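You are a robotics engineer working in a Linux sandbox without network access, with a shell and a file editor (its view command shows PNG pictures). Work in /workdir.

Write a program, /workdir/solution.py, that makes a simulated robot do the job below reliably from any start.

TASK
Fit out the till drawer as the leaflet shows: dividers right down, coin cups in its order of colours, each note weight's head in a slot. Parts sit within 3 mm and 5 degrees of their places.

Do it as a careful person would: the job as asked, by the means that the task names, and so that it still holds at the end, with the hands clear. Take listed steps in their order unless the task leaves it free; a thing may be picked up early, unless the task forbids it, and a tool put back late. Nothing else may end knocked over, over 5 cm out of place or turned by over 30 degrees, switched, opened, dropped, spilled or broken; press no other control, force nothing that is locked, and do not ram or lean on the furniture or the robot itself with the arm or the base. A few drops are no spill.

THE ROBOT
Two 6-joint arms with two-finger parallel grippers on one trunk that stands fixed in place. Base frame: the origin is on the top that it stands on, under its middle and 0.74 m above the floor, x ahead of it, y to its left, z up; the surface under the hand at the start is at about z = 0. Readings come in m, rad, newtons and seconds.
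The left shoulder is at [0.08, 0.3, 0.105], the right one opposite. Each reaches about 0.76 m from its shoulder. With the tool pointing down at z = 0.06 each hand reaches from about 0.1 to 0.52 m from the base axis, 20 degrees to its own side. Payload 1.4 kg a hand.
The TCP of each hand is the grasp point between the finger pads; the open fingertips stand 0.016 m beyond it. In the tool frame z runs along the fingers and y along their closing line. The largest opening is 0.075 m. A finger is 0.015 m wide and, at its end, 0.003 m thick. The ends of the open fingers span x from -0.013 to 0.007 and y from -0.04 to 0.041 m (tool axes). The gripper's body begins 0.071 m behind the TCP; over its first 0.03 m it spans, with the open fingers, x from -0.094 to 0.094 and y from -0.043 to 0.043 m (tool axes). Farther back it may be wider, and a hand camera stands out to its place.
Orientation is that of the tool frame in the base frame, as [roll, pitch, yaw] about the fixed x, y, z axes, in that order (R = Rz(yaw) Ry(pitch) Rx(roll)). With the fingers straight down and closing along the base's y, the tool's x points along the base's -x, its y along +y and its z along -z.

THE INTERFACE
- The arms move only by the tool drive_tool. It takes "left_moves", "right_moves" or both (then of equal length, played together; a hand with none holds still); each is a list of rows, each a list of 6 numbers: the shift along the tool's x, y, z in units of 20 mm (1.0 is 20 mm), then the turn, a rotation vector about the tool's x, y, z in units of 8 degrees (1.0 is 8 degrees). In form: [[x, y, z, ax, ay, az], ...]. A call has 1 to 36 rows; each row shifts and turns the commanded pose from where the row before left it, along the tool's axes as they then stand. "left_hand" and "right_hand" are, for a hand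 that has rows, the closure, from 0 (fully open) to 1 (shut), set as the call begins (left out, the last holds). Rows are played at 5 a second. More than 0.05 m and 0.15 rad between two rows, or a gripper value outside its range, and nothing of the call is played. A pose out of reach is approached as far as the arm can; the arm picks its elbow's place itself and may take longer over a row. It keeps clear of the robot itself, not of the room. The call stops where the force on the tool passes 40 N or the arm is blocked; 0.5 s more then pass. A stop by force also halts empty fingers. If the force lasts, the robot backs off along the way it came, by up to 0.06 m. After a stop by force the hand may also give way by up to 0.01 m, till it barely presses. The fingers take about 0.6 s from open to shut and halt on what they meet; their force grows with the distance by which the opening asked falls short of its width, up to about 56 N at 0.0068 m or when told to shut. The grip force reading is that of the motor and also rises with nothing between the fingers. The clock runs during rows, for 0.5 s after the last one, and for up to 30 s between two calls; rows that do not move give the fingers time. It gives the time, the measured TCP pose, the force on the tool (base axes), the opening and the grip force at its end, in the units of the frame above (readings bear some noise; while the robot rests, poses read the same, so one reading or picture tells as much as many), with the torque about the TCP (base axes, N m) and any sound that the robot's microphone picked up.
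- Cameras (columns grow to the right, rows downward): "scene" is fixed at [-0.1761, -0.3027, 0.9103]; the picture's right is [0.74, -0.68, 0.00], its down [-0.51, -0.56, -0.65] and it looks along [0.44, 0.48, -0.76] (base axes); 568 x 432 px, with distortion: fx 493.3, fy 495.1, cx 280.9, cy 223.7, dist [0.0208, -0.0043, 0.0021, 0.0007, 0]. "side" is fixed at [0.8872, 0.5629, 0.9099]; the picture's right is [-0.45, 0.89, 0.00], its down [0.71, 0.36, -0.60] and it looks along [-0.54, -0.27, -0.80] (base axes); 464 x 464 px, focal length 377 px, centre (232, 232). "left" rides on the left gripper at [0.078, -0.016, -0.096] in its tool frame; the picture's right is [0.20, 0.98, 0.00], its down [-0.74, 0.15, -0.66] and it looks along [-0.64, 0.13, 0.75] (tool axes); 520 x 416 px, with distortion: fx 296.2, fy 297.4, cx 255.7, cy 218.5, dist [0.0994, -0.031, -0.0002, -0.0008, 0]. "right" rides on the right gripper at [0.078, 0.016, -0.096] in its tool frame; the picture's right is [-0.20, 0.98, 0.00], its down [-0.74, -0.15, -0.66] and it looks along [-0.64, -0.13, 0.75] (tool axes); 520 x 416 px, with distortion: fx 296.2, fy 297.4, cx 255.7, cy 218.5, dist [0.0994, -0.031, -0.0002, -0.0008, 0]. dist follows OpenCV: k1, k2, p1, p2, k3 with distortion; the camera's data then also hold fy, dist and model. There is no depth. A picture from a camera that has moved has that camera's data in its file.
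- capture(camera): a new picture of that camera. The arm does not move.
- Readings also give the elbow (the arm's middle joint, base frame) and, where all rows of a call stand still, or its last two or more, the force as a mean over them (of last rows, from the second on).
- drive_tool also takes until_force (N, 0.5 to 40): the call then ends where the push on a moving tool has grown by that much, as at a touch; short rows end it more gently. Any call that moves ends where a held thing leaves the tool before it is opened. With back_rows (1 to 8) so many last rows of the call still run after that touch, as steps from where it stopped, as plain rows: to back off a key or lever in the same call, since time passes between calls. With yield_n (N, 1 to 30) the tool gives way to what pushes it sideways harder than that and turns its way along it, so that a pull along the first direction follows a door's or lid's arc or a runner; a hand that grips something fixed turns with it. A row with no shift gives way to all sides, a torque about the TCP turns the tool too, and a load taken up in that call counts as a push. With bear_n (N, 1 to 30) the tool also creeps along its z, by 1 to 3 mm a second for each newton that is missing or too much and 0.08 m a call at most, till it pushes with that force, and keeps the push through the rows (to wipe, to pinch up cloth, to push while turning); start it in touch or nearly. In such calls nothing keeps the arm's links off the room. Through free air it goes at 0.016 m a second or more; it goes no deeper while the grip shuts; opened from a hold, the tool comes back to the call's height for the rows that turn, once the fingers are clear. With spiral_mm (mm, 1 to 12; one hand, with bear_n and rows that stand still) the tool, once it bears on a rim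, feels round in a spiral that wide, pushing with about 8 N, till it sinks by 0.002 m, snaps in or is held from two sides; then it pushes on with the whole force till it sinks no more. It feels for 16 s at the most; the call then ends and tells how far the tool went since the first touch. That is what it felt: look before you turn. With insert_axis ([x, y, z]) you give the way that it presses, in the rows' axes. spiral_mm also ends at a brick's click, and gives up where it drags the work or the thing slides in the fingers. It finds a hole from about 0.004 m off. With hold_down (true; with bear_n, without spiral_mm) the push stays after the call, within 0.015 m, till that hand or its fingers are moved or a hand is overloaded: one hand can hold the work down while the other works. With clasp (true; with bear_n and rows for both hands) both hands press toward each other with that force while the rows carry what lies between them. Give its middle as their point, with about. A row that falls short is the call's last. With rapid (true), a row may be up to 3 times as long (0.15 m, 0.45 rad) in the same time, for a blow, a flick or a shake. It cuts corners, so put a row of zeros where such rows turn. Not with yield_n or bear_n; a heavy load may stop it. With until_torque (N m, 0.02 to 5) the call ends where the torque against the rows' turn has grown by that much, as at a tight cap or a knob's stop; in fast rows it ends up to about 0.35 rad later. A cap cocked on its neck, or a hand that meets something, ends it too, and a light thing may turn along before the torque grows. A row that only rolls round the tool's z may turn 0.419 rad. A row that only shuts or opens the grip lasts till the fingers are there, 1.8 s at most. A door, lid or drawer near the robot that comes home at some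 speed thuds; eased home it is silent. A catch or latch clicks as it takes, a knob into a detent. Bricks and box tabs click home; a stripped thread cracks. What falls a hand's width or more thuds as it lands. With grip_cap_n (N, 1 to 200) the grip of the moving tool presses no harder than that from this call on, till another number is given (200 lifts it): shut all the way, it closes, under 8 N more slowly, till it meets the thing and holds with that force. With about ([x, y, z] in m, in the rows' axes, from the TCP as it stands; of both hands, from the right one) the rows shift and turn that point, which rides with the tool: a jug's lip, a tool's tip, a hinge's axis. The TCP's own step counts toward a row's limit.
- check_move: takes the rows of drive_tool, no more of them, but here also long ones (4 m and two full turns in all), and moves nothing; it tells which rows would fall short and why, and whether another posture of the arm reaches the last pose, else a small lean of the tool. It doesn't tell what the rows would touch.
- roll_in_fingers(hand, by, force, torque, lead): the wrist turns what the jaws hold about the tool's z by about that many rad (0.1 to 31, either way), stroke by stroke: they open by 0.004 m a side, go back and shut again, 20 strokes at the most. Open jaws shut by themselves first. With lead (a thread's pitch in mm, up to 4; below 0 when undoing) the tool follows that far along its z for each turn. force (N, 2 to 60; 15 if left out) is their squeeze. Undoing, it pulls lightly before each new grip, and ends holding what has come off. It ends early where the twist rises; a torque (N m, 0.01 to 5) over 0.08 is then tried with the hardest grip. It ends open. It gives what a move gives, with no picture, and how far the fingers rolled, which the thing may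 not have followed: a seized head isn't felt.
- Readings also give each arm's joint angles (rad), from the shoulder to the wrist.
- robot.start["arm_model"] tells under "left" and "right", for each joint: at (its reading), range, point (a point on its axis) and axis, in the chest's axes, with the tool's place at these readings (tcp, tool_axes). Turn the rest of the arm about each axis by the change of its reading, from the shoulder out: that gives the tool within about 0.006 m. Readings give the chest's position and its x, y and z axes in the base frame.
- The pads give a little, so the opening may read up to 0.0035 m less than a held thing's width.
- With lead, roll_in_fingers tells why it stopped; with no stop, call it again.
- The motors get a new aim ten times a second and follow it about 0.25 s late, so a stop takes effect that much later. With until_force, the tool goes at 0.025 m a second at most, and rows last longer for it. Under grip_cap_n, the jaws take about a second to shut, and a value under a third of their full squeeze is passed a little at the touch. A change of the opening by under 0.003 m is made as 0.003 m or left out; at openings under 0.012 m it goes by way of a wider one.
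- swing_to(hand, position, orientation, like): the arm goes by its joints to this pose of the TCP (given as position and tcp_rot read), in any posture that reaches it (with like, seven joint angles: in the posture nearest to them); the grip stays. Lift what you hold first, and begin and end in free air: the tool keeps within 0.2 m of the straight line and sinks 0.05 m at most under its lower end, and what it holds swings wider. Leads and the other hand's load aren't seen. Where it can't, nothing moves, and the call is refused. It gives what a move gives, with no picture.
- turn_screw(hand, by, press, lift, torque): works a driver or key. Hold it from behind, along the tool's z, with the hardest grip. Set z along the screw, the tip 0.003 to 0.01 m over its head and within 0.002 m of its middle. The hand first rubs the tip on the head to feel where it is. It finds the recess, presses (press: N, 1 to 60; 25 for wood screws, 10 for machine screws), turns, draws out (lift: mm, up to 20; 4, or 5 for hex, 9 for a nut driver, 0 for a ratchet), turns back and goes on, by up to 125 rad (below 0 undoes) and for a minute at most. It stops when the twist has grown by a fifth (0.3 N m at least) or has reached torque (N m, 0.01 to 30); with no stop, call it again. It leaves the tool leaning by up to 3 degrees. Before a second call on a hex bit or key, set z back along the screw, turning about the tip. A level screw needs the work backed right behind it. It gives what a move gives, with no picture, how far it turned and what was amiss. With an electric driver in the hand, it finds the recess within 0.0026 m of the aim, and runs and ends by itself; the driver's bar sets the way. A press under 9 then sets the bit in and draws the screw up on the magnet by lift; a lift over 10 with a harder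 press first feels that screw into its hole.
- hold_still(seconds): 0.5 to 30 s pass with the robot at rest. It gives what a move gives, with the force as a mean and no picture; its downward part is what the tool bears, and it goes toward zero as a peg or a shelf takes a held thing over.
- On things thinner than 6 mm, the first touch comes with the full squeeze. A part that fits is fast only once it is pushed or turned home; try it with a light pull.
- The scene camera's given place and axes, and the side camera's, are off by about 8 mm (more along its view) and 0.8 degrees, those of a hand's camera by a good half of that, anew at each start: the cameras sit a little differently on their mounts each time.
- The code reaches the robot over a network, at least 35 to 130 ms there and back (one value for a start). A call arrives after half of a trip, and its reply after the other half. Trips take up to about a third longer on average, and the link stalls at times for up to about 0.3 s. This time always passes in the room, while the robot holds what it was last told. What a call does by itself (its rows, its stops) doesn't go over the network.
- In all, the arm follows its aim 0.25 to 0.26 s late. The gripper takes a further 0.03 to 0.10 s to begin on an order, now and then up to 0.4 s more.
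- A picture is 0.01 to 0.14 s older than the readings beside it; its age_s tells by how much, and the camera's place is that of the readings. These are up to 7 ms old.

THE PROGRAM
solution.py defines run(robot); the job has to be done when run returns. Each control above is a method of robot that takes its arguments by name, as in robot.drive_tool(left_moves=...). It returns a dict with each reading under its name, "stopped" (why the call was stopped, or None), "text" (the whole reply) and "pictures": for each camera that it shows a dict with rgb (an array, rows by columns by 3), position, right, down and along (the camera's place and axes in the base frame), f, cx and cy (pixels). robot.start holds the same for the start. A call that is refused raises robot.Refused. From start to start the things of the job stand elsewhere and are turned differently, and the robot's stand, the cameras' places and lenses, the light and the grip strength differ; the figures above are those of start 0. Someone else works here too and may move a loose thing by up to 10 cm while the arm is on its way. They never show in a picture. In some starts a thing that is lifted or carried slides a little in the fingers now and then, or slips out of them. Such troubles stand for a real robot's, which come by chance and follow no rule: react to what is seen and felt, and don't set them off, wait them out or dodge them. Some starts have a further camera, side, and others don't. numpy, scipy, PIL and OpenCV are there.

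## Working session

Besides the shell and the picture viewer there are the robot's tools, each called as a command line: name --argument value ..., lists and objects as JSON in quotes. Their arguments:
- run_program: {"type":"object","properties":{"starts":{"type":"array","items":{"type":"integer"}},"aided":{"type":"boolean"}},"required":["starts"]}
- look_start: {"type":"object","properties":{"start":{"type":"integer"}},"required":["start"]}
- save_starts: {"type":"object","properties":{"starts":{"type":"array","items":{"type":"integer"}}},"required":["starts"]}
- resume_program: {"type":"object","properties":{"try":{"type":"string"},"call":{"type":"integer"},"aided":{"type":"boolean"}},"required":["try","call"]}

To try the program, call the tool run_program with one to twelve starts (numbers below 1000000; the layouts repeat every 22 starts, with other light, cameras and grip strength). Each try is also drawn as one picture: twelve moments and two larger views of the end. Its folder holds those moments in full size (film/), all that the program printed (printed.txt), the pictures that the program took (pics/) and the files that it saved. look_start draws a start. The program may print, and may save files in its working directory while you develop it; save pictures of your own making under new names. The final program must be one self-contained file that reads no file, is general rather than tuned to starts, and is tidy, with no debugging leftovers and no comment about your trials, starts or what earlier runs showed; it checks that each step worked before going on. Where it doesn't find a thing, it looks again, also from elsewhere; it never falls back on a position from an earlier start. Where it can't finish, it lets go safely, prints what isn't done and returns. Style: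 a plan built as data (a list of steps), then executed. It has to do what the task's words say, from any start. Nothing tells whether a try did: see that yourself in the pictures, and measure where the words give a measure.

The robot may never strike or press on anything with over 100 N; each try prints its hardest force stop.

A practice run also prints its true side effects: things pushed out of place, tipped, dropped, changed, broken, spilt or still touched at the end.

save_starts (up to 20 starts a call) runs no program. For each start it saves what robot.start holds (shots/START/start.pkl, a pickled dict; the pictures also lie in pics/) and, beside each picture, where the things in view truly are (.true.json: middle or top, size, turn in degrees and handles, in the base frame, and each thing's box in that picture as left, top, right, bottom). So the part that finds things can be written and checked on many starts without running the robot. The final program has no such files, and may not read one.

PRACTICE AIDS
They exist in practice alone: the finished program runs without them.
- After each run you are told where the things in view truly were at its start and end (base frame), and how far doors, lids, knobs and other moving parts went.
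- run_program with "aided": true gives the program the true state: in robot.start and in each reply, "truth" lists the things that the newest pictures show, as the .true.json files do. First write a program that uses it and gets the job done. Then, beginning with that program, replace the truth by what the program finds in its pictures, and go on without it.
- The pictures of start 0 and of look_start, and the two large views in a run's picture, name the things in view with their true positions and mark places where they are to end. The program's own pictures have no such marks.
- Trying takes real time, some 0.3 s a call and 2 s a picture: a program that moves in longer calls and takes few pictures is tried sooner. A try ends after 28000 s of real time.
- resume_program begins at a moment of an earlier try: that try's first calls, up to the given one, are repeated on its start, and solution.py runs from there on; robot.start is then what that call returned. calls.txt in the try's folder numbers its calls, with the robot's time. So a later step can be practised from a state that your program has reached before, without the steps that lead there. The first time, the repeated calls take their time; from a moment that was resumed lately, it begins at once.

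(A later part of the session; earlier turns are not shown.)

```bash
cd /workdir && cat src/d_estimate.py src/e_arm.py
```

```text
# ---------------------------------------------------------------- what is believed, and how firmly

class Estimate:
    """A Kalman filter over the small errors of all that is known only roughly."""

    SIZE = 180

    def __init__(self):
        self.spread = np.zeros((self.SIZE, self.SIZE))
        self.members, self.used = [], 0

    def enrol(self, member, count):
        self.members.append(member)
        self.used += count
        return slice(self.used - count, self.used)

    def fade(self, slots, keep, sigmas):
        """Keeps that share of these errors and adds fresh ones."""
        self.spread[slots] *= np.reshape(keep, (-1, 1))
        self.spread[:, slots] *= keep
        self.spread[slots, slots] += np.diag(np.square(sigmas))

    def save(self):
        return self.spread.copy(), [dict(vars(member)) for member in self.members]

    def restore(self, saved):
        self.spread = saved[0].copy()
        for member, state in zip(self.members, saved[1]):
            vars(member).update(state)

    def absorb(self, jacobian, information, pull):
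        """Takes in a measurement, given as the curvature and the slope of its log-likelihood."""
        cross = self.spread @ jacobian.T
        gain = cross @ np.linalg.inv(np.eye(len(pull)) + information @ jacobian @ cross)
        self.spread -= gain @ information @ cross.T
        self.spread = (self.spread + self.spread.T) / 2
        for member in self.members:
            member.correct((gain @ pull)[member.slots])


def sigmas_of(shift_mm, turn_deg):
    return np.r_[np.ones(3) * shift_mm * MM, np.ones(3) * turn_deg * DEG]


class Frame:
    """A pose that is known roughly, in the base frame or in a parent that carries it."""

    def __init__(self, estimate):
        self.estimate, self.slots = estimate, estimate.enrol(self, 6)
        self.parent = self.local = None

    @property
    def pose(self):
        return self.local if self.parent is None else self.parent.pose @ self.local

    def put(self, local, sigmas, parent=None):
        self.parent, self.local = parent, local
        self.estimate.fade(self.slots, 0, sigmas)

    def loosen(self, sigmas, about=np.eye(4)):
        """Allows for an unknown move, whose sigmas hold in the axes of a pose given in this frame."""
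        root = adjoint(about) * sigmas
        self.estimate.spread[self.slots, self.slots] += root @ root.T

    def attach(self, parent):
        """Stays where it is, but from now on moves with this parent."""
        change = np.eye(Estimate.SIZE)
        change[self.slots] = self.jacobian(parent)
        self.estimate.spread = change @ self.estimate.spread @ change.T
        self.parent, self.local = parent, self.seen_from(parent)

    def shift(self, by):
        """Moves by an exactly known pose, given in its own frame."""
        change = np.eye(Estimate.SIZE)
        change[self.slots, self.slots] = adjoint(inverse(by))
        self.estimate.spread = change @ self.estimate.spread @ change.T
        self.local = self.local @ by

    def expect(self, local, sigmas, about=np.eye(4)):
        """Takes in that the pose in the parent is about this one."""
        root = adjoint(about) * sigmas
        information = np.linalg.inv(root @ root.T)
        self.estimate.absorb(self.jacobian(self.parent), information,
                             information @ to_twist(inverse(self.local) @ local))

    def seen_from(self, other):
        return self.pose if other is None else inverse(other.pose) @ self.pose

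    def jacobian(self, other=None):
        """How the pose, as seen from the other frame, shifts and turns with the filter's errors."""
        if other is not None:
            return self.jacobian() - adjoint(inverse(self.seen_from(other))) @ other.jacobian()
        out = np.zeros((6, Estimate.SIZE))
        out[:, self.slots] = np.eye(6)
        return out if self.parent is None else out + adjoint(inverse(self.local)) @ self.parent.jacobian()

    def spread(self, other=None):
        jacobian = self.jacobian(other)
        return jacobian @ self.estimate.spread @ jacobian.T

    def correct(self, step):
        if self.local is not None:
            self.local = self.local @ from_twist(step)


class Tool:
    """The true pose of a hand.

    The arm's base stands a little off its place, and each joint is off its reading by an offset,
    a sag and some slack.  Only in the start posture are the fingertips about where they are read.
    """

    OFFSETS = np.array([14, 16, 22, 38, 28, 42]) * 1e-3
    SAG = np.array([0, 0.5, 4.5, 6.5, 5, 4]) * 1e-3       # rad for each N m
    SLACK = np.array([4, 2, 2.5, 3, 3.5, 3.5]) * 1e-3

    def __init__(self, estimate, nominal, read):
        self.mount = Frame(estimate)
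        self.mount.put(pose(nominal.base, (0, -0.009, 0)), sigmas_of([15, 10, 8], [0.35, 0.35, 0.01]))
        self.estimate, self.chain, self.slots = estimate, nominal, estimate.enrol(self, 18)
        self.slack = slice(self.slots.stop - 6, self.slots.stop)
        self.errors = np.array([np.zeros(6), self.SAG, np.zeros(6)])
        estimate.fade(self.slots, 0, np.r_[self.OFFSETS, 0, 0.0015, 0.003, 0.004, 0.004, 0.004, self.SLACK])
        self.read, self.load, self.posture, self.pose = read, None, None, None
        self.moved_to(read)
        information = np.eye(3) / (3 * MM) ** 2
        estimate.absorb(self.jacobian()[:3], information, information @ (inverse(self.pose) @ nominal.tool(read))[:3, 3])

    def error_at(self, q):
        return self.errors[0] + self.errors[1] * self.chain.load(q) + self.errors[2]

    def moved_to(self, read):
        way = np.abs(read - self.read)
        keep = np.exp(-np.linalg.norm(way) / 0.5) * (1 - 0.15 * np.minimum(way / 0.01, 1))
        self.estimate.fade(self.slack, keep, self.SLACK * np.sqrt(1.002 - keep ** 2))
        self.errors = self.errors * [np.ones(6), np.ones(6), keep]
        self.read, self.load = read, self.chain.load(read)
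        self.correct(np.zeros(18))

    def strain(self, share=1.5):
        """Touching something bends the arm in ways that its motors do not read."""
        self.estimate.fade(self.slack, 1, share * self.SLACK)

    def jacobian(self):
        out = adjoint(inverse(self.pose) @ self.mount.pose) @ self.mount.jacobian()
        out[:, self.slots] = self.chain.jacobian(self.posture) @ np.hstack([np.eye(6), np.diag(self.load), np.eye(6)])
        return out

    def correct(self, step):
        self.errors = self.errors + step.reshape(3, 6)
        self.chain = self.chain.mounted(self.mount.pose)
        self.posture = self.read + self.errors[0] + self.errors[1] * self.load + self.errors[2]
        self.pose = self.chain.tool(self.posture)


# ---------------------------------------------------------------- driving an arm

FULL_OPENING = 0.075
FRICTION = np.array([7, 7, 7, 11, 11, 10]) * 1e-3        # about how far each joint trails its command
FRICTION_BY_LOAD = np.array([0, 1.6, 1.6, 5, 5, 0]) * 1e-3      # and how much farther for each N m
RUN_UP = 0.022                                           # a turn that takes up any joint's play
SLOW, EASY, BRISK = 2 * MM, 4 * MM, 8 * MM               # how far the tool goes in a row


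def camera_pose(picture):
    return pose_of(np.array([picture["right"], picture["down"], picture["along"]]).T, picture["position"])


class Arm:
    """Takes true postures, allows for the arm's errors and friction, and sends them as rows."""

    def __init__(self, robot, estimate, hand):
        self.robot, self.hand = robot, hand
        self.nominal = Chain(robot.start, hand)
        self.tool = Tool(estimate, self.nominal, self.posture_in(robot.start))
        self.camera = Frame(estimate)
        self.camera.put(inverse(self.nominal.tool(self.tool.read)) @ camera_pose(robot.start["pictures"][hand]),
                        sigmas_of([4, 4, 5], 0.4), self.tool)
        self.command, self.lead, self.droop = None, np.zeros(6), np.zeros(6)
        self.opening = robot.start[hand + "_opening"]
        self.held, self.has_gripped = None, False

    @property
    def chain(self):
        return self.tool.chain

    def posture_in(self, reply):
        """The joint readings, worked out from the pose readings, which are finer."""
        rotation = Rotation.from_euler("xyz", reply[self.hand + "_tcp_rot"]).as_matrix()
        read = self.nominal.solve(pose_of(rotation, reply[self.hand + "_position"]))
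        return np.array(reply[self.hand + "_joint angles"])[JOINTS] if np.isnan(read).any() else read

    def take_readings(self, reply):
        self.tool.moved_to(self.posture_in(reply))
        self.opening = reply[self.hand + "_opening"]
        part = self.held
        if part is not None and self.opening < part.grip.width / 2 - MM:
            part.attach(None)
            self.held = self.command = part.grip = None
            part.doubted = part.fallen = True
            raise Trouble(f"the {part.name} slipped out of the {self.hand} hand")

    def margin(self, q):
        return self.nominal.margin(q - self.tool.error_at(np.nan_to_num(q)))

    def take_command(self):
        """Commands the pose where the hand stands, since the sum of many rows strays from the robot's own."""
        here = self.nominal.tool(self.tool.read)
        with contextlib.suppress(self.robot.Refused):
            reply = self.robot.swing_to(
                hand=self.hand, position=here[:3, 3].tolist(), like=np.insert(self.tool.read, 2, 0).tolist(),
                orientation=Rotation.from_matrix(here[:3, :3]).as_euler("xyz").tolist())
            self.command = None
            self.take_readings(reply)
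        if self.command is None:
            self.command, self.lead = here, np.zeros(6)

    def send(self, commands, opening=None, **options):
        """Plays one row for each commanded posture.  Tells whether all of them were played."""
        if self.command is None:
            self.take_command()
        if opening is not None:
            options[self.hand + "_hand"] = float(np.clip(1 - opening / FULL_OPENING, 0, 1))
        rows = []
        for target in self.nominal.tool(commands):
            twist = to_twist(inverse(self.command) @ target)
            count = int(max(np.linalg.norm(twist[:3]) / 0.048, np.linalg.norm(twist[3:]) / 0.14)) + 1
            for share in np.arange(count, 0, -1):
                step = to_twist(inverse(self.command) @ target) / share
                rows.append((step / sigmas_of(20, 8)).tolist())
                self.command = self.command @ from_twist(step)
        for first in range(0, len(rows), 36):
            try:
                reply = self.robot.drive_tool(**{self.hand + "_moves": rows[first:first + 36]}, **options)
            except self.robot.Refused as refusal:
                self.command = None
                raise Trouble(f"the {self.hand} arm refused a move") from refusal
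            self.take_readings(reply)
            if reply["stopped"] or "out of reach" in reply["text"]:
                self.command = None
                return False
        return True

    def follow(self, path, opening=None, **options):
        """Goes through these true postures, one a row, commanding ahead of each joint's friction."""
        reads = np.array(path) - self.tool.error_at(np.array(path))
        trails, commands = FRICTION + FRICTION_BY_LOAD * np.abs(self.chain.load(reads)), []
        for read, trail, step in zip(reads, trails, np.diff(reads, axis=0, prepend=[self.tool.read])):
            self.lead = np.clip(self.lead + step / 0.0015, -1, 1)
            commands.append(read + self.lead * trail + self.droop)
        commands = np.clip(commands, self.chain.limits[:, 0] + 0.005, self.chain.limits[:, 1] - 0.005)
        return self.send(np.vstack([commands, commands[-1]]), opening, **options)

    def paced(self, corners, pace):
        """Postures along the straight joint moves between the corners, easing in and out."""
        dense = np.vstack([np.linspace(a, b, 20) for a, b in zip(corners, corners[1:])])
        steps = np.maximum(np.linalg.norm(np.diff(self.chain.tool(dense)[:, :3, 3], axis=0), axis=1),
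                           0.25 * np.linalg.norm(np.diff(dense, axis=0), axis=1))
        along = np.r_[0, np.cumsum(steps + 1e-9)]
        count = int(along[-1] / pace) + 3
        speeds = np.minimum(np.minimum(np.arange(1, count + 1), np.arange(count, 0, -1)), 3)
        return np.column_stack([np.interp(np.cumsum(speeds) / speeds.sum() * along[-1], along, q) for q in dense.T])

    def glide(self, poses, pace, opening=None, **options):
        """Moves the tool on straight lines through these poses, easing off at each of them."""
        path, start, posture = [], self.tool.pose, self.tool.posture
        for end in poses:
            twist = to_twist(inverse(start) @ end)
            count = int((np.linalg.norm(twist[:3]) + 0.1 * np.linalg.norm(twist[3:])) / 0.015) + 1
            line = self.chain.solve(np.array([start @ from_twist(twist * (i + 1) / count) for i in range(count)]))
            if np.isnan(line).any():
                raise Trouble(f"the {self.hand} hand cannot reach")
            path += list(self.paced([posture, *line], pace))
            start, posture = end, line[-1]
        return self.follow(path, opening, **options)

    def settle(self, target):
        """Comes down to a pose with a run-up of every joint, and learns from the miss how they droop."""
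        above, goal = self.chain.solve(np.array([lifted(target, 18 * MM), target]))
        if np.isnan(above + goal).any():
            raise Trouble(f"the {self.hand} hand cannot reach")
        start = goal - np.where(goal - above > -0.003, 1, -1) * np.maximum(np.abs(goal - above), RUN_UP)
        if self.follow(np.vstack([self.paced([self.tool.posture, start], BRISK), self.paced([start, goal], EASY)])):
            self.droop = np.clip(self.droop + 0.7 * np.clip(goal - self.tool.posture, -0.012, 0.012), -0.02, 0.02)

    def rise(self, height, up=UP):
        """Goes straight up by this much, or as far as the arm can."""
        steps = np.array([lifted(self.tool.pose, share * height, up) for share in np.linspace(0.1, 1, 10)])
        steps = steps[np.cumprod(self.margin(self.chain.solve(steps)) > -0.02).astype(bool)]
        return len(steps) > 0 and self.glide(steps[-1:], BRISK)

    def relax(self):
        """Commands the pose where the hand stands, so that it does not spring aside on letting go."""
        self.lead = np.zeros(6)
        self.send([self.tool.read + self.droop] * 2)

    def set_fingers(self, opening, **options):
        """Opens or shuts the fingers while the arm stands still."""
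        if self.command is None:
            self.take_command()
        return self.send([self.nominal.solve(self.command)] * 5, opening, **options)
```

```bash
cd /workdir && cat src/k_hands.py src/l_job.py
```

```text
# ---------------------------------------------------------------- the ways into the seats

# A way has points of the thing to watch, the pose where it hovers, how far the points may be off there, and stages.
# A stage has a path, which should bring the points below a height and within a leeway, in so many tries.
# All is against the seat, in millimetres and degrees.  The soft arm lags far behind a thing that it drags,
# so a path that ends at a stop leads well beyond it.
Way = namedtuple("Way", "probes hover leeway stages")
Stage = namedtuple("Stage", "path pace below tries leeway", defaults=(1, np.inf))
OVER = (RIM - FLOOR) / MM


def spot(x=0.0, y=0.0, z=0.0, about_x=0.0, about_y=0.0):
    return pose(np.multiply((x, y, z), MM), np.multiply((about_x, about_y, 0), DEG))


def divider_way(half, side, last_stages):
    """Leaning, the divider dips one lower edge into its grooves, is drawn against their walls and set upright.

    It goes only a little way in before the next look, for one end left on the rim twists it in the fingers.
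    """
    lean = -9 * side
    touch = spot(0, -2.5 * side, OVER - 4.5, lean)
    enter = [spot(0, 18 * side, OVER - 10, lean), spot(0, 4 * side, OVER - 12), spot(z=OVER - 13)]
    return Way([(half, 0, 0), (-half, 0, 0)], lifted(touch, 9.5 * MM), (0.9, 1.5, 2.5),
               [Stage([touch, *enter], SLOW, OVER - 6), *last_stages])


def long_way(side):
    """The long divider ends well centred, for its notches must meet the short ones."""
    return divider_way(169, side, [Stage([spot(z=3)], EASY, 8, 6, (0.7, np.inf))])


def short_way(side):
    """Half way down, the short divider is drawn to and fro till its notch takes the long one."""
    return divider_way(116, side, [Stage([spot(z=26)], EASY, 32),
                                   Stage([spot(x * side, 0, 17) for x in (0, 16, -16, 0)], SLOW, 21, 4),
                                   Stage([spot(z=0)], EASY, 6, 2)])


def cup_way(side, front):
    """Tipped, the cup dips one corner into its pocket, is drawn into the pocket's corner and set level."""
    tip = (3.5 * front, 3 * side)
    enter = [spot(-3 * side, 3.5 * front, 44, *tip), spot(8 * side, -8 * front, 44, *tip),
             spot(3 * side, -3 * front, 40), spot(z=34)]
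    return Way(CUP.corners[::2] / MM, spot(-3 * side, 3.5 * front, OVER + 7, *tip), (2, 2, 3),
               [Stage(enter, EASY, 42), Stage([spot(z=1)], EASY, 6, 2)])


def weight_way(x, y):
    """The weight's head goes straight down its slot, aimed this much aside."""
    return Way([(0, 52, 0), (0, -10, 0)], spot(x, y, OVER + 6), (0.9, 0.9, 3),
               [Stage([spot(x, y, OVER - 12)], SLOW, OVER - 6), Stage([spot(x, y, OVER - 26)], EASY, OVER - 19),
                Stage([spot(x / 2, y / 2, 2)], EASY, 9, 5, (1.7, 2))])


def ways_into(shape, seat):
    """The ways to try, one after another.  A cup is first drawn against the front wall, the highest round it."""
    if shape is WEIGHT:
        return [weight_way(1.3 * x, 1.3 * y) for x, y in ((0, 0), (0, 0), (1, -1), (-1, -1), (1, 1), (-1, 1))]
    if shape is CUP:
        return [cup_way(side, front * np.sign(seat[1, 1])) for front in (1, -1) for side in (1, -1)]
    return [(long_way if shape is LONG else short_way)(side) for side in (1, -1)]


# ---------------------------------------------------------------- taking, fitting in and letting go

class Hands:
    """Works with one hand while the other one's camera watches."""

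    def __init__(self, room, eyes, scout):
        self.room, self.eyes, self.scout = room, eyes, scout

    def grasp(self, leg):
        """Comes down on a thing, correcting the aim by the hand's own camera, and shuts the fingers on it."""
        arm, part, grip = leg.arm, leg.part, leg.grip
        self.room.travel(arm, arm.chain.solve(part.pose @ grip.backed(RISE)), grip.opening)
        planned, up = part.pose, grip.up(part.pose)
        for turn in range(4):
            seen = self.eyes.watch([arm], [part])
            if turn > 0 and not seen or not is_near(planned, part.pose, sigmas_of(15, 10)):
                part.doubted = True
                arm.rise(RISE - HOVER, up)
                raise Trouble(f"the {part.name} is not where it was")
            above = part.pose @ grip.backed(HOVER)
            if turn > 0 and np.linalg.norm(np.cross((above - arm.tool.pose)[:3, 3], up)) < 2 * MM:
                break
            arm.settle(above)
        up = grip.up(part.pose)
        arm.glide([lifted(arm.tool.pose, (part.pose @ grip.pose - arm.tool.pose)[:3, 3] @ up - grip.press, up)], EASY)
        arm.set_fingers(0)
        if abs(arm.opening + 1 * MM - grip.width) > min(2.5 * MM, grip.width / 2):
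            part.doubted = True
            self.withdraw(arm, grip.opening, up)
            raise Trouble(f"the fingers did not get the {part.name}")
        spin = 30 if len(part.shape.posts) else 0.3
        part.attach(arm.tool)
        part.loosen(sigmas_of([1, 6, 1], [4, 1, 5]), grip.spot)
        part.expect(inverse(grip.pose), sigmas_of([50, 0.2, 50], [0.3, 30, spin]), grip.spot)
        if not arm.has_gripped:                 # only a held thing shows where the fingers are to the camera
            arm.camera.loosen(sigmas_of(3, 0))
        arm.held, arm.has_gripped, part.grip, part.fallen = part, True, grip, False

    def pick(self, leg):
        from_drawer = leg.part.parent is self.room.drawer
        self.room.park(self.room.other(leg.arm))
        self.grasp(leg)
        leg.arm.glide([lifted(leg.arm.tool.pose, height) for height in (20 * MM, RISE)], BRISK)
        if from_drawer:
            self.lift_clear(leg.arm)

    def lift_clear(self, arm):
        """Raises the held thing till all of it is seen to be over the drawer's rim; it may turn as it comes free."""
        for _ in range(4):
            self.check(arm)
            short_by = RIM + 12 * MM - arm.held.corners[:, 2].min()
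            if short_by < 6 * MM or not arm.rise(short_by):
                return

    def hand_over(self, giver, taker):
        """Holds a thing out at the place of the other hand's leg, and lets go once that hand has it."""
        part, grip = giver.held, giver.held.grip
        self.room.travel(giver, giver.chain.solve(taker.place @ grip.pose))
        self.check(giver)
        giver.settle(self.tool_for(giver, taker.place))
        self.check(giver)
        self.grasp(taker)
        giver.held = None
        self.withdraw(giver, grip.opening, grip.up(part.pose))
        self.room.park(giver)
        self.check(taker.arm)

    def withdraw(self, arm, opening, up=UP):
        arm.relax()
        arm.set_fingers(opening)
        arm.rise(RISE - 10 * MM, up)

    def let_go(self, arm, parent, place):
        """Opens the fingers and rises.  The thing is then taken to rest as it would at this place in the parent."""
        part, grip = arm.held, arm.held.grip
        part.attach(parent)
        part.loosen(sigmas_of([1, 1, 5], [3, 3, 1]), inverse(grip.rest))
        part.expect(place, sigmas_of([50, 50, 1], [1, 1, 30]), inverse(grip.rest))
        arm.held = part.grip = None
        self.withdraw(arm, min(grip.width + 14 * MM, FULL_OPENING))
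        part.doubted = part not in self.eyes.watch([arm, self.room.other(arm)], [self.room.drawer, part])

    def tool_for(self, arm, place):
        return place @ inverse(arm.held.local)

    def bring(self, arm, place):
        """Carries the held thing over a place, and brings the other hand's camera to see it there."""
        watcher, part = self.room.other(arm), arm.held
        self.room.travel(arm, arm.chain.solve(self.tool_for(arm, lifted(place, RISE + 5 * MM))))
        down = arm.chain.solve(self.tool_for(arm, place))
        avoid = [np.concatenate(both) for both in zip(self.room.body(arm), self.room.body(arm, down))]
        points = carry(lifted(place, OVER * MM), part.balls(np.eye(4))[0])
        for posture in self.room.vantages(watcher, points, (0.2, 0.55), None, avoid)[::10]:
            try:
                self.room.travel(watcher, posture)
                break
            except Trouble:
                continue

    def check(self, arm):
        """Measures the drawer and the held thing.  Gives those that were seen."""
        arm.held.jog(0.15)
        arm.tool.strain()
        self.room.drawer.jog(0.15)
        return self.eyes.watch([arm, self.room.other(arm)], [self.room.drawer, arm.held])

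    def misses(self, arm, seat, way, wanted=np.eye(4)):
        """How far the held thing's points are from where they would be at the wanted pose, in millimetres."""
        place = inverse(seat) @ arm.held.seen_from(self.room.drawer)
        return carry(place - wanted, np.multiply(way.probes, MM)) / MM

    def ease(self, arm, seat, way):
        """How far the arm stays from its limits on this way; below zero if the hand would touch something."""
        places = np.array([lifted(way.hover, 18 * MM), way.hover, *way.stages[0].path, spot(z=20), spot()])
        postures = arm.chain.solve(self.tool_for(arm, self.room.drawer.pose @ seat @ places))
        margin = arm.margin(postures).min()
        if margin > 0 and self.room.clearance(arm, postures[-2:], load=False, alone=True).min() < 3 * TIGHT:
            return -1
        return margin

    def hover(self, arm, seat, way):
        arm.take_command()
        for _ in range(5):
            arm.settle(self.tool_for(arm, self.room.drawer.pose @ seat @ way.hover))
            self.check(arm)
            if (np.abs(self.misses(arm, seat, way, way.hover)) < way.leeway).all():
                return

    def go_through(self, arm, seat, way):
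        """Plays the stages.  Tells whether all of them worked."""
        for stage in way.stages:
            for _ in range(stage.tries):
                arm.glide(self.tool_for(arm, self.room.drawer.pose @ seat @ stage.path), stage.pace)
                self.check(arm)
                misses = self.misses(arm, seat, way)
                worked = misses[:, 2].max() < stage.below
                if worked and (np.abs(misses[:, :2]) < stage.leeway).all() or np.ptp(misses[:, 2]) > 12:
                    break
            if not worked:
                return False
        return True

    def insert(self, arm, seat):
        part, drawer = arm.held, self.room.drawer
        for _ in range(3):
            planned = drawer.pose
            self.bring(arm, planned @ seat)
            if drawer not in self.check(arm):
                self.scout.locate(drawer)
            elif is_near(planned, drawer.pose, sigmas_of(15, 5)):
                break
        else:
            raise Trouble("the drawer is not seen")
        for turn in range(6):
            rated = [(self.ease(arm, seat, way), way) for way in ways_into(part.shape, seat)]
            easiest = max(ease for ease, _ in rated)
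            ways = [way for ease, way in sorted(rated, key=lambda pair: pair[0] < 0.6 * easiest) if ease > 0.02]
            if not ways:
                raise Trouble(f"the {part.name} cannot be fitted with this grip")
            way = ways[turn % len(ways)]
            self.hover(arm, seat, way)
            if self.go_through(arm, seat, way):
                return self.let_go(arm, drawer, seat)
            self.lift_clear(arm)
        raise Trouble(f"the {part.name} did not go in")

    def set_down(self, arm, place):
        self.bring(arm, place)
        self.check(arm)
        for height in (10 * MM, 5 * MM):
            arm.settle(self.tool_for(arm, lifted(place, height)))
            self.check(arm)
        arm.glide([lifted(arm.tool.pose, (place - arm.held.pose)[2, 3] - 2 * MM)], SLOW)
        self.check(arm)
        self.let_go(arm, None, place)

    def lower_and_leave(self, arm):
        """Lowers the held thing onto whatever is under it, and lets it go there."""
        part = arm.held
        arm.glide([lifted(arm.tool.pose, -part.corners[:, 2].min())], EASY, until_force=8)
        arm.held = None
        self.withdraw(arm, part.grip.opening)


# ---------------------------------------------------------------- the job

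Step = namedtuple("Step", "title places")            # places: for each thing of the step, the seats that it may take

# How far off a seated thing may seem.  Walls keep all but the long divider and the weights within a millimetre.
TOLERANCES = {LONG: sigmas_of([1.3, 5, 3], [6, 1.5, 3]), SHORT: sigmas_of([3.5, 5, 3], [6, 2, 3]),
              CUP: sigmas_of([3.5, 3.5, 3], 4), WEIGHT: sigmas_of([2.3, 3, 3], 3.5)}


def make_plan(room, colours):
    """The leaflet's steps, in its order."""
    return [Step("the long divider", {room.dividers[0]: [LONG_SEAT]}),
            Step("the short dividers", {divider: SHORT_SEATS for divider in room.dividers[1:]}),
            Step("the coin cups", {room.cups[colour]: [seat] for colour, seat in zip(colours, CUP_SEATS)}),
            Step("the note weights", {weight: WEIGHT_SEATS for weight in room.weights})]


def ways_round(part, seat):
    """The poses in which a thing fills its seat: some are the same from both ends."""
    return [seat, seat @ HALF_TURN] if part.shape in (LONG, CUP) else [seat]


class Fitter:
    """Carries out the steps, checks each one and recovers from what goes wrong."""

    def __init__(self, robot):
        self.room = Room(robot)
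        self.eyes = Eyes(robot, self.room)
        self.scout = Scout(self.room, self.eyes)
        self.hands = Hands(self.room, self.eyes, self.scout)
        self.planner = Planner(self.room)

    def sits_in(self, part, seat):
        if not part.known or part.parent is not self.room.drawer:
            return False
        tolerance = TOLERANCES[part.shape]
        return any(is_near(place, part.local, tolerance) for place in ways_round(part, seat))

    def open_places(self, step):
        """The things of the step that are not yet in place, each with the seats that are still free."""
        return {part: [seat for seat in seats if not any(self.sits_in(other, seat) for other in step.places)]
                for part, seats in step.places.items() if not any(self.sits_in(part, seat) for seat in seats)}

    def advance(self, places):
        """Makes the easiest move that brings one of these things nearer to its seat."""
        drawer = self.room.drawer
        places = {part: seats for part, seats in places.items() if part.grip} or places
        legs = [self.planner.next_leg(part, [drawer.pose @ place for seat in seats for place in ways_round(part, seat)])
                for part, seats in places.items()]
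        if not any(legs):
            for part in places:
                part.doubted = True
            raise Trouble("no hand can make the next move")
        leg = min(filter(None, legs), key=lambda leg: (not leg.part.fallen, leg.cost))
        if not leg.part.inspected:
            return self.scout.locate(leg.part)
        seat = inverse(drawer.pose) @ leg.place
        try:
            if leg.arm.held is None:
                self.hands.pick(leg)
            if leg.final:
                self.hands.insert(leg.arm, seat)
            elif leg.taker:
                self.hands.hand_over(leg.arm, leg.taker)
            else:
                self.hands.set_down(leg.arm, leg.place)
        except Trouble:
            leg.part.failures += 1
            raise

    def put_away(self):
        """Sets down on the table whatever a hand still holds."""
        for arm in self.room.arms.values():
            part = arm.held
            if part is not None:
                self.hands.lift_clear(arm)
                self.room.park(self.room.other(arm))
                self.hands.set_down(arm, self.planner.resting_place(arm))
                part.doubted = True

    def clear_doubts(self):
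        for part in self.room.parts:
            if part.doubted and part.parent is self.room.rack:
                self.scout.locate(self.room.rack)
            if part.doubted:
                self.scout.locate(part)

    def prepare(self):
        """Finds all things and reads the leaflet.  Gives the plan."""
        self.scout.find(self.room.parts)
        plan = make_plan(self.room, self.scout.read_leaflet())
        for part in (self.room.drawer, self.room.rack):
            self.scout.locate(part)
        self.room.table_middle = self.room.drawer.middle[1]
        return plan

    def carry_out(self, step):
        self.put_away()
        for _ in range(10 * len(step.places)):
            self.clear_doubts()
            if not self.open_places(step):
                return
            self.advance(self.open_places(step))
        raise Hopeless("the things did not stay in their places")

    def finish(self):
        """Leaves both hands empty and raised, whatever has happened."""
        with contextlib.suppress(Trouble):
            self.put_away()
        for arm in self.room.arms.values():
            with contextlib.suppress(Trouble):
                if arm.held is not None:
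                    self.hands.lower_and_leave(arm)
            with contextlib.suppress(Trouble):
                self.room.park(arm)


def persist(title, action, *arguments):
    """Does something, and begins again where it goes wrong."""
    for _ in range(12):
        try:
            return action(*arguments)
        except Hopeless:
            raise
        except Trouble as trouble:
            print(f"{title}: {trouble}; trying again")
    raise Hopeless("too many tries failed")


def run(robot):
    fitter = Fitter(robot)
    left = ["all of it"]
    try:
        plan = persist("looking round", fitter.prepare)
        for index, step in enumerate(plan):
            left = [step.title for step in plan[index:]]
            persist(step.title, fitter.carry_out, step)
        print("The drawer is fitted out.")
    except Hopeless as trouble:
        print(f"Not done: {', '.join(left)} ({trouble}).")
    fitter.finish()
```

```bash
cd /workdir && cat src/f_room.py src/i_grips.py
```

```text
# ---------------------------------------------------------------- keeping clear, and finding ways

STAND = Shape([(-400, 45, -50, 50, 0, 1000)])                 # the pole between the arms
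UNSEEN = Shape([(-100, 900, -900, 900, 0, 75), (490, 900, -900, 900, 0, 290)])
LOW = Shape([(-100, 900, -900, 900, 0, 30)])                  # where a thing may have been put meanwhile
ROOMY = 14 * MM                                               # the gap that a travelling arm keeps
JOINT_EFFORT = np.array([1, 1, 1, 0.7, 0.7, 0.4])
BEARINGS = (0.7, 0.27, -0.16, -0.59, -1.02, -1.45, -1.88)     # turns of an arm's base, from inward to outward


def raised(bearing):
    """A posture high over the table with the camera looking down."""
    return np.array([bearing, -0.35, 1.62, 1.45, 1.25, 1.72])


PARKED = raised(-1.02)


class Part(Frame):
    """A thing on the table.  It has no pose until it has been found."""

    def __init__(self, estimate, name, shape, paint, rest=np.eye(4)):
        super().__init__(estimate)
        self.name, self.shape, self.paint, self.rest = name, shape, paint, rest
        self.grip, self.failures = None, 0
        self.inspected = self.doubted = self.fallen = False

    @property
    def known(self):
        return self.local is not None and (not isinstance(self.parent, Part) or self.parent.known)

    def forget(self):
        self.parent = self.local = None

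    def jog(self, share):
        """Allows for a move: over the table, leaning in the rack, or between the pads, where a round thing may spin."""
        if self.grip is None:
            level = pose_of(self.pose[:3, :3].T, (0, 0, 0))
            self.loosen(share * sigmas_of([3, 3, 0], [0, 0, 0.1 / self.shape.radius]), level)
            if isinstance(self.parent, Part) and self.parent.shape is RACK:
                self.loosen(share * sigmas_of(0, [3, 0, 0]))
        else:
            spin = 4 if len(self.shape.posts) else 0.15
            self.loosen(share * sigmas_of([4, 0.1, 4], [0.15, 4, spin]), self.grip.spot)

    @property
    def middle(self):
        return carry(self.pose, self.shape.middle)

    @property
    def corners(self):
        return carry(self.pose, self.shape.corners)

    @property
    def tipped(self):
        return self.pose[2, 2] < 0.4

    def balls(self, at):
        """Middles and radii of balls that enclose it at this pose."""
        size = np.diff(self.shape.bounds)[:, 0]
        counts = np.ceil(size / 0.024).astype(int)
        grid = [low + (np.arange(n) + 0.5) * side / n for (low, _), side, n in zip(self.shape.bounds, size, counts)]
        middles = np.array(list(itertools.product(*grid)))
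        return carry(at, middles), np.full(len(middles), 0.55 * (size / counts).max())


def ball_gaps(middles, radii, others, other_radii):
    """From each ball to the nearest of the other balls."""
    squares = (middles ** 2).sum(-1)[..., None] + (others ** 2).sum(-1) - 2 * middles @ others.T
    return (np.sqrt(np.maximum(squares, 0)) - other_radii).min(-1) - radii


def behind_balls(eye, points, middles, radii):
    """Whether one of the balls stands between the eye and each point.  Also takes arrays of eyes."""
    rays, middles = points - eye[..., None, :], middles - eye[..., None, :]
    reach = np.linalg.norm(rays, axis=-1, keepdims=True)
    along = (rays / reach) @ np.swapaxes(middles, -1, -2)
    inside = radii ** 2 - (middles ** 2).sum(-1)[..., None, :] + along ** 2
    return ((inside > 0) & (along > 0) & (along < reach)).any(-1)


def farthest(start, end, is_free):
    """How far the straight joint move gets: the end itself, or a posture short of the first one that is not free."""
    path = np.linspace(start, end, int(np.abs(end - start).max() / 0.035) + 3)
    for first in range(1, len(path), 16):
        blocked = np.flatnonzero(~is_free(path[first:first + 16]))
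        if len(blocked):
            return path[max(first + blocked[0] - 3, 0)]
    return end


def shortened(corners, is_free):
    """Cuts the corners of a way, from one end and then from the other."""
    for _ in range(2):
        stops = [q for a, b in zip(corners, corners[1:]) for q in (a, (2 * a + b) / 3, (a + 2 * b) / 3)] + corners[-1:]
        kept = [0]
        while kept[-1] < len(stops) - 1:
            kept.append(next((i for i in range(len(stops) - 1, kept[-1] + 1, -1)
                              if farthest(stops[kept[-1]], stops[i], is_free) is stops[i]), kept[-1] + 1))
        corners = [stops[i] for i in kept[::-1]]
    return corners


class Room:
    """The arms and the things around them, as they are believed to stand."""

    def __init__(self, robot):
        self.estimate = Estimate()
        self.arms = {hand: Arm(robot, self.estimate, hand) for hand in HANDS}
        self.random = np.random.default_rng(0)
        self.parts = []
        self.drawer = self.add("drawer", DRAWER, "green wood")
        self.rack = self.add("rack", RACK, "birch")
        self.leaflet = self.add("leaflet", LEAFLET, "white wood", LEAFLET_LEAN)
        self.dividers = [self.add("long divider", LONG, "walnut")] + [
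            self.add("short divider", SHORT, "walnut") for _ in CROSSINGS]
        self.cups = {colour: self.add(colour + " cup", CUP, colour) for colour in CUP_COLOURS}
        self.weights = [self.add("note weight", WEIGHT, "brass") for _ in BAYS]
        for divider, x in zip(self.dividers, RACK_SLOTS):
            divider.put(flat_pose(x * MM, 0, np.pi / 2, 6 * MM), sigmas_of([3, 0.6, 0.3], [1.5, 0.2, 0.4]), self.rack)
        self.surveyed, self.table_middle = False, 0.0

    def add(self, *description):
        self.parts.append(Part(self.estimate, *description))
        return self.parts[-1]

    def family(self, part):
        return [part] + [other for other in self.parts if other.parent is part]

    def other(self, arm):
        return self.arms[HANDS[1 - HANDS.index(arm.hand)]]

    def obstacles(self, but=()):
        held = [arm.held for arm in self.arms.values()]
        found = [(part.shape, part.pose) for part in self.parts if part.known and part not in [*but, *held]]
        return found + [(STAND, np.eye(4))] + ([] if self.surveyed else [(UNSEEN, np.eye(4))])

    def has_space_for(self, part):
        """Whether no other thing stands where this one is thought to be."""
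        return all(shape.distance(carry(inverse(at), part.middle)) > (0.01 if shape is part.shape else -0.006)
                   for shape, at in self.obstacles(self.family(part)) if shape is not UNSEEN)

    def body(self, arm, q=None, opening=None, load=True):
        """The balls of the arm, and of what it holds, in these postures."""
        q = arm.tool.posture if q is None else q
        middles = arm.chain.balls(q, arm.opening if opening is None else opening)
        if arm.held is None or not load:
            return middles, BALL_RADII
        local, radii = arm.held.balls(arm.held.local)
        tool = arm.chain.tool(q)
        held = local @ np.swapaxes(tool[..., :3, :3], -1, -2) + tool[..., None, :3, 3]
        return np.concatenate([held, middles], -2), np.r_[radii, BALL_RADII]

    def clearance(self, arm, q, opening=None, obstacles=None, load=True, alone=False):
        """The least gap between the arm and anything else, for each of these postures."""
        middles, radii = self.body(arm, q, opening, load)
        front = len(radii) - len(ARM_BALLS)
        folded = np.linalg.norm(middles[..., :front, None, :] - middles[..., None, -7:, :], axis=-1)
        folded = (folded - radii[:front, None] - radii[-7:]).min((-1, -2))
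        middles, radii = middles[..., :-2, :], radii[:-2]
        gaps = middles[..., 2] - radii
        radii = np.broadcast_to(radii, gaps.shape)
        for shape, at in self.obstacles() if obstacles is None else obstacles:
            local = carry(inverse(at), middles)
            beyond = np.maximum(local - shape.bounds[:, 1], shape.bounds[:, 0] - local)
            near = np.maximum(np.maximum(beyond[..., 0], beyond[..., 1]), beyond[..., 2]) < radii + 0.04
            gaps[near] = np.minimum(gaps[near], shape.distance(local[near]) - radii[near])
        if not alone:
            gaps = np.minimum(gaps, ball_gaps(middles, radii, *self.body(self.other(arm))) - 0.015)
        return np.minimum(gaps.min(-1), np.minimum(folded, 0.04))

    def clearances(self, arm, postures):
        """The gaps in many postures to look or to turn in, which should also be well over the table."""
        obstacles = self.obstacles() + [(LOW, np.eye(4))]
        return in_batches(lambda some: self.clearance(arm, some, obstacles=obstacles), postures, 100)

    def route(self, arm, goal, roomy):
        """The corners of a free way to the goal, or None.  Two trees of free moves grow till they meet."""
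        start, random = arm.tool.posture, self.random
        ends = np.array([start, goal])
        gaps, tightest = self.clearance(arm, ends) - 2 * MM, min(*arm.margin(ends), 0) - 0.02

        def is_free(path):
            """Near its ends the way may be as tight as they are, but it has to get out of touch at once."""
            away = np.linalg.norm(path[:, None] - ends, axis=-1)
            needed = np.maximum(gaps + 0.03 * away, np.minimum(gaps + 10 * roomy * away, -2 * MM)).min(1)
            return (self.clearance(arm, path) >= np.minimum(needed, roomy)) & (arm.margin(path) > tightest)

        count = 1500
        aims = start + random.choice([0, 0, 0.3, 0.5, 0.7, 1, 1], (count, 1)) * (goal - start)
        aims += random.uniform(0.2, 1, (count, 1)) * np.linspace(0.7, 2, count)[:, None] * (
            np.array([0, -0.4, -0.25, 0.15, 0, 0]) + random.normal(0, 1, (count, 6)) * [0.4, 0.3, 0.3, 0.3, 0.3, 0.6])
        aims = aims[arm.margin(aims) > 0.03]
        trees = [[start]], [[goal]]
        for turn, aim in enumerate([goal, *aims[self.clearances(arm, aims) > roomy][:400]]):
            for tree in trees[::(-1) ** turn]:
                way = min(tree, key=lambda way: (((way[-1] - aim) * JOINT_EFFORT) ** 2).sum())
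                reached = farthest(way[-1], aim, is_free)
                tree.append(way + [reached])
                met, aim = reached is aim, reached
            if met:
                return shortened(trees[0][-1] + trees[1][-1][-2::-1], is_free)
        return None

    def travel(self, arm, goal, opening=None, ask_way=True):
        """Takes the arm to this posture.  The other arm, if it is empty and in the way, gives way."""
        if np.isnan(goal).any():
            raise Trouble(f"the {arm.hand} hand cannot reach")
        for roomy in (ROOMY, ROOMY, 0.6 * ROOMY, 0.3 * ROOMY):
            corners = self.route(arm, goal, roomy)
            if corners is not None:
                arm.take_command()
                arm.droop = arm.droop / 2
                if arm.follow(arm.paced(corners, 0.022 if arm.held else 0.03), opening):
                    return
                raise Trouble(f"the {arm.hand} arm was stopped on its way")
            if ask_way and self.other(arm).held is None:
                with contextlib.suppress(Trouble):
                    self.park(self.other(arm), ask_way=False)
        raise Trouble(f"no free way for the {arm.hand} arm")

    def park(self, arm, ask_way=True):
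        if np.abs(arm.tool.posture - PARKED).max() > 0.2:
            self.travel(arm, PARKED, None if arm.held else 0, ask_way)

    def vantages(self, arm, points, distances, subject=None, avoid=None):
        """Free postures from which the arm's camera sees these points, the best first."""
        count, uniform = 12000, self.random.uniform
        aims = Rotation.from_euler("ZYZ", np.c_[uniform(0, 2 * np.pi, count), np.arccos(uniform(-1, -0.45, count)),
                                                uniform(0, 2 * np.pi, count)])
        away = uniform(*distances, count)
        cameras = np.tile(np.eye(4), (count, 1, 1))
        cameras[:, :3, 3] = points.mean(0) - away[:, None] * aims.as_matrix()[:, :, 2]
        cameras[:, :3, :3] = (aims * Rotation.from_rotvec(uniform([-0.5, -0.4, 0], [-0.1, 0.4, 0], (count, 3)))).as_matrix()
        postures = arm.chain.solve(cameras @ inverse(arm.camera.local))
        usable = np.flatnonzero((arm.margin(postures) > 0.05) & (np.abs(postures[:, 0] + 0.4) < 1.7))[:500]
        usable = usable[self.clearances(arm, postures[usable]) > 1.5 * ROOMY]
        if len(usable) == 0:
            return []
        postures, cameras, away = postures[usable], cameras[usable], away[usable]
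        own, radii = self.body(arm, postures)
        eyes = cameras[:, :3, 3]
        local = (points - eyes[:, None]) @ cameras[:, :3, :3]
        seen = (np.abs(local[..., 0]) < 0.76 * local[..., 2]) & (np.abs(local[..., 1]) < 0.64 * local[..., 2])
        before_lens = np.linalg.norm(own[0] - eyes[0], axis=1) > 0.06
        for balls in ((own[:, before_lens], radii[before_lens]), self.body(self.other(arm), load=False)):
            seen &= ~behind_balls(eyes, points, *balls)
        effort = np.linalg.norm((postures - arm.tool.posture) * JOINT_EFFORT, axis=1)
        worth = seen.mean(1) * (distances[0] / away) ** 0.5 * (eyes[:, 2] / away) ** 0.3 - 0.02 * effort
        if avoid:
            worth[ball_gaps(own, radii, *avoid).min(-1) < 0.04] = -1
        best = [i for i in np.argsort(-worth)[:40] if worth[i] > 0]
        for shape, at in self.obstacles([subject]):
            for i in best if shape is not UNSEEN else []:
                worth[i] *= 1 - 0.9 * shape.hides(carry(inverse(at), eyes[i]), carry(inverse(at), points)).mean()
        return [postures[i] for i in sorted(best, key=lambda i: -worth[i])]


# ---------------------------------------------------------------- choosing grips, and places to change them

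RISE = 72 * MM                       # a lift that takes any thing over the drawer's rim
TABLE_HALF = 0.64                    # the table reaches at least this far to each side of the drawer's first place
HOVER = 32 * MM                      # the open fingers wait this far over their grip, clear of all things
CLEAR, TIGHT = 3 * MM, -1 * MM       # the gap wanted round the balls that enclose a hand, and the least one
Leg = namedtuple("Leg", "cost arm part grip place final taker", defaults=(None,))


class Grip(namedtuple("Grip", "pose spot rest width opening press cost")):
    """A tool pose in a thing's frame, for taking it from above while it rests in a certain way.

    The spot is where the pads touch it, with z toward where the hand comes from and y along the closing line.
    """

    def backed(self, distance):
        return lifted(self.pose, distance, self.spot[:3, 2])

    def up(self, place):
        return (place @ self.spot)[..., :3, 2]


def grips_on(shape, spots, yaws, width, opening, tips=10, press=0, rolls=((0, 0),)):
    """The grips that leave the open fingers clear, in mm and degrees.  A spot is x, y and z, and a cost.

    The fingertips reach so far beyond the spot; for a flat thing they are pressed on, onto the table.
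    """
    fingers = HAND_BALLS[:, :3] + np.outer(HAND_BALLS[:, 4], [0, opening * MM / 2, 0])
    grips = []
    for roll, (*point, cost), yaw, lean in itertools.product(rolls, spots, yaws, range(-48, 49, 8)):
        rest = lying(shape, *roll)
        spot = pose_of(rest[:3, :3].T, np.multiply(point, MM)) @ flat_pose(0, 0, yaw * DEG)
        grip = spot @ pose(turn=(0, np.pi + lean * DEG, 0)) @ pose((0, 0, (tips - 16) * MM))
        if (shape.distance(carry(grip, fingers)) - HAND_BALLS[:, 3]).min() > 2 * MM:
            grips.append(Grip(grip, spot, rest, width * MM, opening * MM, press * MM, cost + (lean / 30) ** 2))
    return grips


def along(places, height, scale):
    """Spots on a divider; they cost the more, the farther they are from its middle."""
    return [(x, 0, height, (x / scale) ** 2) for x in places]


ABOUT_X, ABOUT_Y = ((90, 0), (-90, 0)), ((0, 90), (0, -90))
GRIPS = {
    LONG: grips_on(LONG, along((-110, -60, -42, -22, 22, 42, 60, 110), 33, 60), (0, 180), 6, 24)
    + grips_on(LONG, along((-150, -115, -55, -25, 25, 55, 115, 150), 23, 80), (0, 180), 46, 58, 1, 5, ABOUT_X),
    SHORT: grips_on(SHORT, along((-90, -75, -15, 0, 15, 30, 50, 75), 33, 50), (0, 180), 6, 24)
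    + grips_on(SHORT, along((-105, -75, -15, 15, 45, 75, 105), 23, 80), (0, 180), 46, 58, 1, 5, ABOUT_X),
    CUP: grips_on(CUP, [(0, y, z, (y / 20) ** 2 + (z - 29) / 6) for y in range(-15, 16, 5) for z in (29, 35)],
                  (90, 270), 4, 24)
    + grips_on(CUP, [(x, 0, 24, 1) for x in (-6, 6)], (0, 180), 64, 75)
    + grips_on(CUP, [(x, y, 29, 2) for x in (-19, 19) for y in (-30.7, 30.7)], (0, 180), 2.6, 20)
    + grips_on(CUP, [(x, 0, 29, 2) for x in (-36.7, 36.7)], (90, 270), 2.6, 20)
    + grips_on(CUP, [(x, 0, 14, 0) for x in (-20, 0, 20)], (0, 180), 64, 75, rolls=[(180, 0)])
    + [grip for side in (1, -1) for grip in
       grips_on(CUP, [(x, 29 * side, 19, 0) for x in (-20, 0, 20)], (0, 180), 38, 52, rolls=[(90 * side, 0)])
       + grips_on(CUP, [(35 * side, y, 19, 0) for y in (-15, 0, 15)], (90, 270), 38, 52, rolls=[(0, -90 * side)])],
    WEIGHT: grips_on(WEIGHT, [(0, 0, 32, 0)], range(0, 360, 15), 12, 34)
    + grips_on(WEIGHT, [(0, y, 2.5, 0) for y in (-45, -35)], (90, 270), 5, 22, 5.5, 4, ABOUT_Y),
}


def is_upright(grip):
    return grip.rest[2, 2] > 0.5


class Planner:
    """Finds the next move that brings a thing to its place.

    That is straight there, or by way of the table or, as for a thing that has fallen over, of the other hand.
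    """

    CHANGE = 3.0                     # what putting a thing down on the way costs

    def __init__(self, room):
        self.room = room

    def strains(self, arm, places, grips):
        """For each place and grip, a cost that grows as the arm nears its limits on the way up from there."""
        margin = np.min([arm.margin(arm.chain.solve(np.asarray(places)[:, None] @ [grip.backed(height) for grip in grips]))
                         for height in (0, RISE)], 0)
        return np.where(margin > 0.05, 0.15 / np.maximum(margin, 0.05), np.inf)

    def approach(self, leg, place):
        """Postures in coming down on the thing at this place."""
        return leg.arm.chain.solve(place @ [leg.grip.backed(height) for height in (0, 0.02, 0.045, RISE)])

    def gap(self, leg, place):
        """The room that the open hand has in that."""
        return self.room.clearance(leg.arm, self.approach(leg, place), leg.grip.opening,
                                   self.room.obstacles([leg.part]), load=False, alone=True).min()

    def options(self, part, places):
        """The legs that end at one of these places, with any arm and grip that can be used there.

        Each failure with the thing adds chance to the costs, so that the next try goes another way.
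        """
        legs, grips = [], [grip for grip in GRIPS[part.shape] if grip.up(places[0])[2] > 0.5]
        for arm in self.room.arms.values() if grips else []:
            costs = self.strains(arm, places, grips) + [grip.cost for grip in grips]
            costs += self.room.random.uniform(0, 2 * part.failures, costs.shape)
            legs += [Leg(costs[i, k], arm, part, grips[k], places[i], True) for i, k in np.argwhere(costs < np.inf)]
        gaps = [self.gap(leg, leg.place) for leg in legs]
        legs = [leg._replace(cost=leg.cost + 3 * max(CLEAR - gap, 0) / MM) for leg, gap in zip(legs, gaps) if gap > TIGHT]
        return sorted(legs, key=lambda leg: leg.cost)

    def free_spots(self, part, rest=np.eye(4)):
        """Poses on the table that leave room round the thing, and a cost for crowding."""
        middle = self.room.table_middle
        spots = np.array([flat_pose(x, middle + y, yaw) for x, y, yaw in itertools.product(
            np.arange(0.08, 0.5, 0.025), np.arange(-TABLE_HALF, TABLE_HALF, 0.025), np.arange(0, 360, 20) * DEG)]) @ rest
        local, radii = part.balls(np.eye(4))
        middles = local @ np.swapaxes(spots[:, :3, :3], 1, 2) + spots[:, None, :3, 3]
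        gaps = np.minimum(middles[..., 0] - 0.03, TABLE_HALF - np.abs(middles[..., 1] - middle)).min(1) - radii[0]
        for arm in self.room.arms.values():
            apart = np.linalg.norm(middles[..., :2] - arm.chain.base[:2], axis=-1).min(1)
            gaps = np.minimum(gaps, apart - 0.11 - radii[0])
        for shape, at in self.room.obstacles([part]):
            near = (gaps > 0.01) & (np.linalg.norm(spots[:, :3, 3] - carry(at, shape.middle), axis=1)
                                    < shape.radius + part.shape.radius + 0.1)
            apart = in_batches(lambda some: shape.distance(some).min(1), carry(inverse(at), middles[near]), 500)
            gaps[near] = np.minimum(gaps[near], apart - radii[0])
        return spots[gaps > 0.015], 0.03 / np.minimum(gaps[gaps > 0.015], 0.1)

    def resting_place(self, arm):
        """A free spot where the arm can set down what it holds."""
        part = arm.held
        leg = Leg(0, arm, part, part.grip._replace(pose=inverse(part.local)), None, False)
        spots, crowding = self.free_spots(part, part.grip.rest)
        costs = self.strains(arm, spots, [leg.grip])[:, 0] + crowding
        for i in np.argsort(costs)[:300]:
            if costs[i] < np.inf and self.gap(leg, lifted(spots[i], leg.grip.press)) > CLEAR:
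                return spots[i]
        raise Trouble(f"no place to set down the {part.name}")

    def cheapest(self, spots, legs):
        """For each spot: the least cost of using one of these legs' grips there, and that leg."""
        costs = np.hstack([self.strains(leg.arm, spots, [leg.grip]) + leg.cost for leg in legs[:80]])
        return costs.min(1), [legs[i] for i in costs.argmin(1)]

    def by_table(self, part, picks, puts):
        """Legs to a free spot from which one of the puts can go on, the best first."""
        spots, crowding = self.free_spots(part)
        (first_costs, firsts), (second_costs, seconds) = self.cheapest(spots, picks), self.cheapest(spots, puts)
        costs = first_costs + second_costs + crowding + self.CHANGE
        for i in np.argsort(costs)[:300]:
            if costs[i] < np.inf and all(self.gap(legs[i], spots[i]) > CLEAR for legs in (firsts, seconds)):
                yield firsts[i]._replace(cost=costs[i], place=spots[i], final=False)

    def by_air(self, pick, puts):
        """Legs to a place in the air where the other hand can take the thing by an upright grip, the best first.

        The grips of the puts are preferred.
        """
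        arm, random = self.room.other(pick.arm), self.room.random
        spots = np.tile(np.eye(4), (5000, 1, 1))
        spots[:, :3, :3] = Rotation.from_quat(random.normal(size=(len(spots), 4))).as_matrix()
        spots[:, :3, 3] = random.uniform((0.22, -0.12, 0.14), (0.42, 0.12, 0.3), (len(spots), 3))
        spots = spots[np.argsort(self.strains(pick.arm, spots, [pick.grip])[:, 0])[:250]]
        grips = list(filter(is_upright, GRIPS[pick.part.shape]))
        onward = [min([put.cost for put in puts if put.arm is arm and put.grip is grip] + [grip.cost + 2 * self.CHANGE])
                  for grip in grips]
        costs = pick.cost + self.strains(pick.arm, spots, [pick.grip]) + self.strains(arm, spots, grips) + onward
        for k in np.argsort(costs.min(0)):
            for i in np.argsort(costs[:, k])[:2]:
                taker = Leg(0, arm, pick.part, grips[k], spots[i], False)
                if costs[i, k] < np.inf and self.can_pass(pick, taker):
                    yield pick._replace(cost=costs[i, k] + self.CHANGE, place=spots[i], final=False, taker=taker)

    def can_pass(self, giver, taker):
        """Whether the two arms and the thing between them keep clear of each other and of all else."""
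        place, part, radii = taker.place, taker.part, 1.25 * BALL_RADII
        bodies = [leg.arm.chain.balls(self.approach(leg, place), leg.grip.opening) for leg in (giver, taker)]
        return (all(ball_gaps(moving, radii, still[0], radii).min() > CLEAR for moving, still in (bodies, bodies[::-1]))
                and all(shape.distance(carry(inverse(at), part.balls(place)[0])).min() > 0.06
                        for shape, at in self.room.obstacles([part]) + [(LOW, np.eye(4))])
                and min(self.gap(giver, place), self.gap(taker, place)) > ROOMY)

    def next_leg(self, part, goals):
        """The first leg of the best way to one of the goals, with the cost of the whole way, or None."""
        picks = [Leg(0, arm, part, part.grip, part.pose, True) for arm in self.room.arms.values() if arm.held is part]
        picks, puts = picks or self.options(part, [part.pose]), self.options(part, goals)
        upright = [pick for pick in picks if is_upright(pick.grip)]
        ways = [put._replace(cost=pick.cost + put.cost - put.grip.cost) for pick in upright for put in puts
                if pick.arm is put.arm and pick.grip is put.grip]
        if upright and puts and all(way.cost > 2 * self.CHANGE for way in ways):
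            ways += itertools.islice(self.by_table(part, upright, puts), 1)
        if not ways:
            givers = [pick for pick in picks if not is_upright(pick.grip) or any(put.arm is not pick.arm for put in puts)]
            ways += itertools.islice(filter(None, (next(self.by_air(pick, puts), None) for pick in givers[:30])), 4)
        return min(ways, key=lambda way: way.cost, default=None)
```

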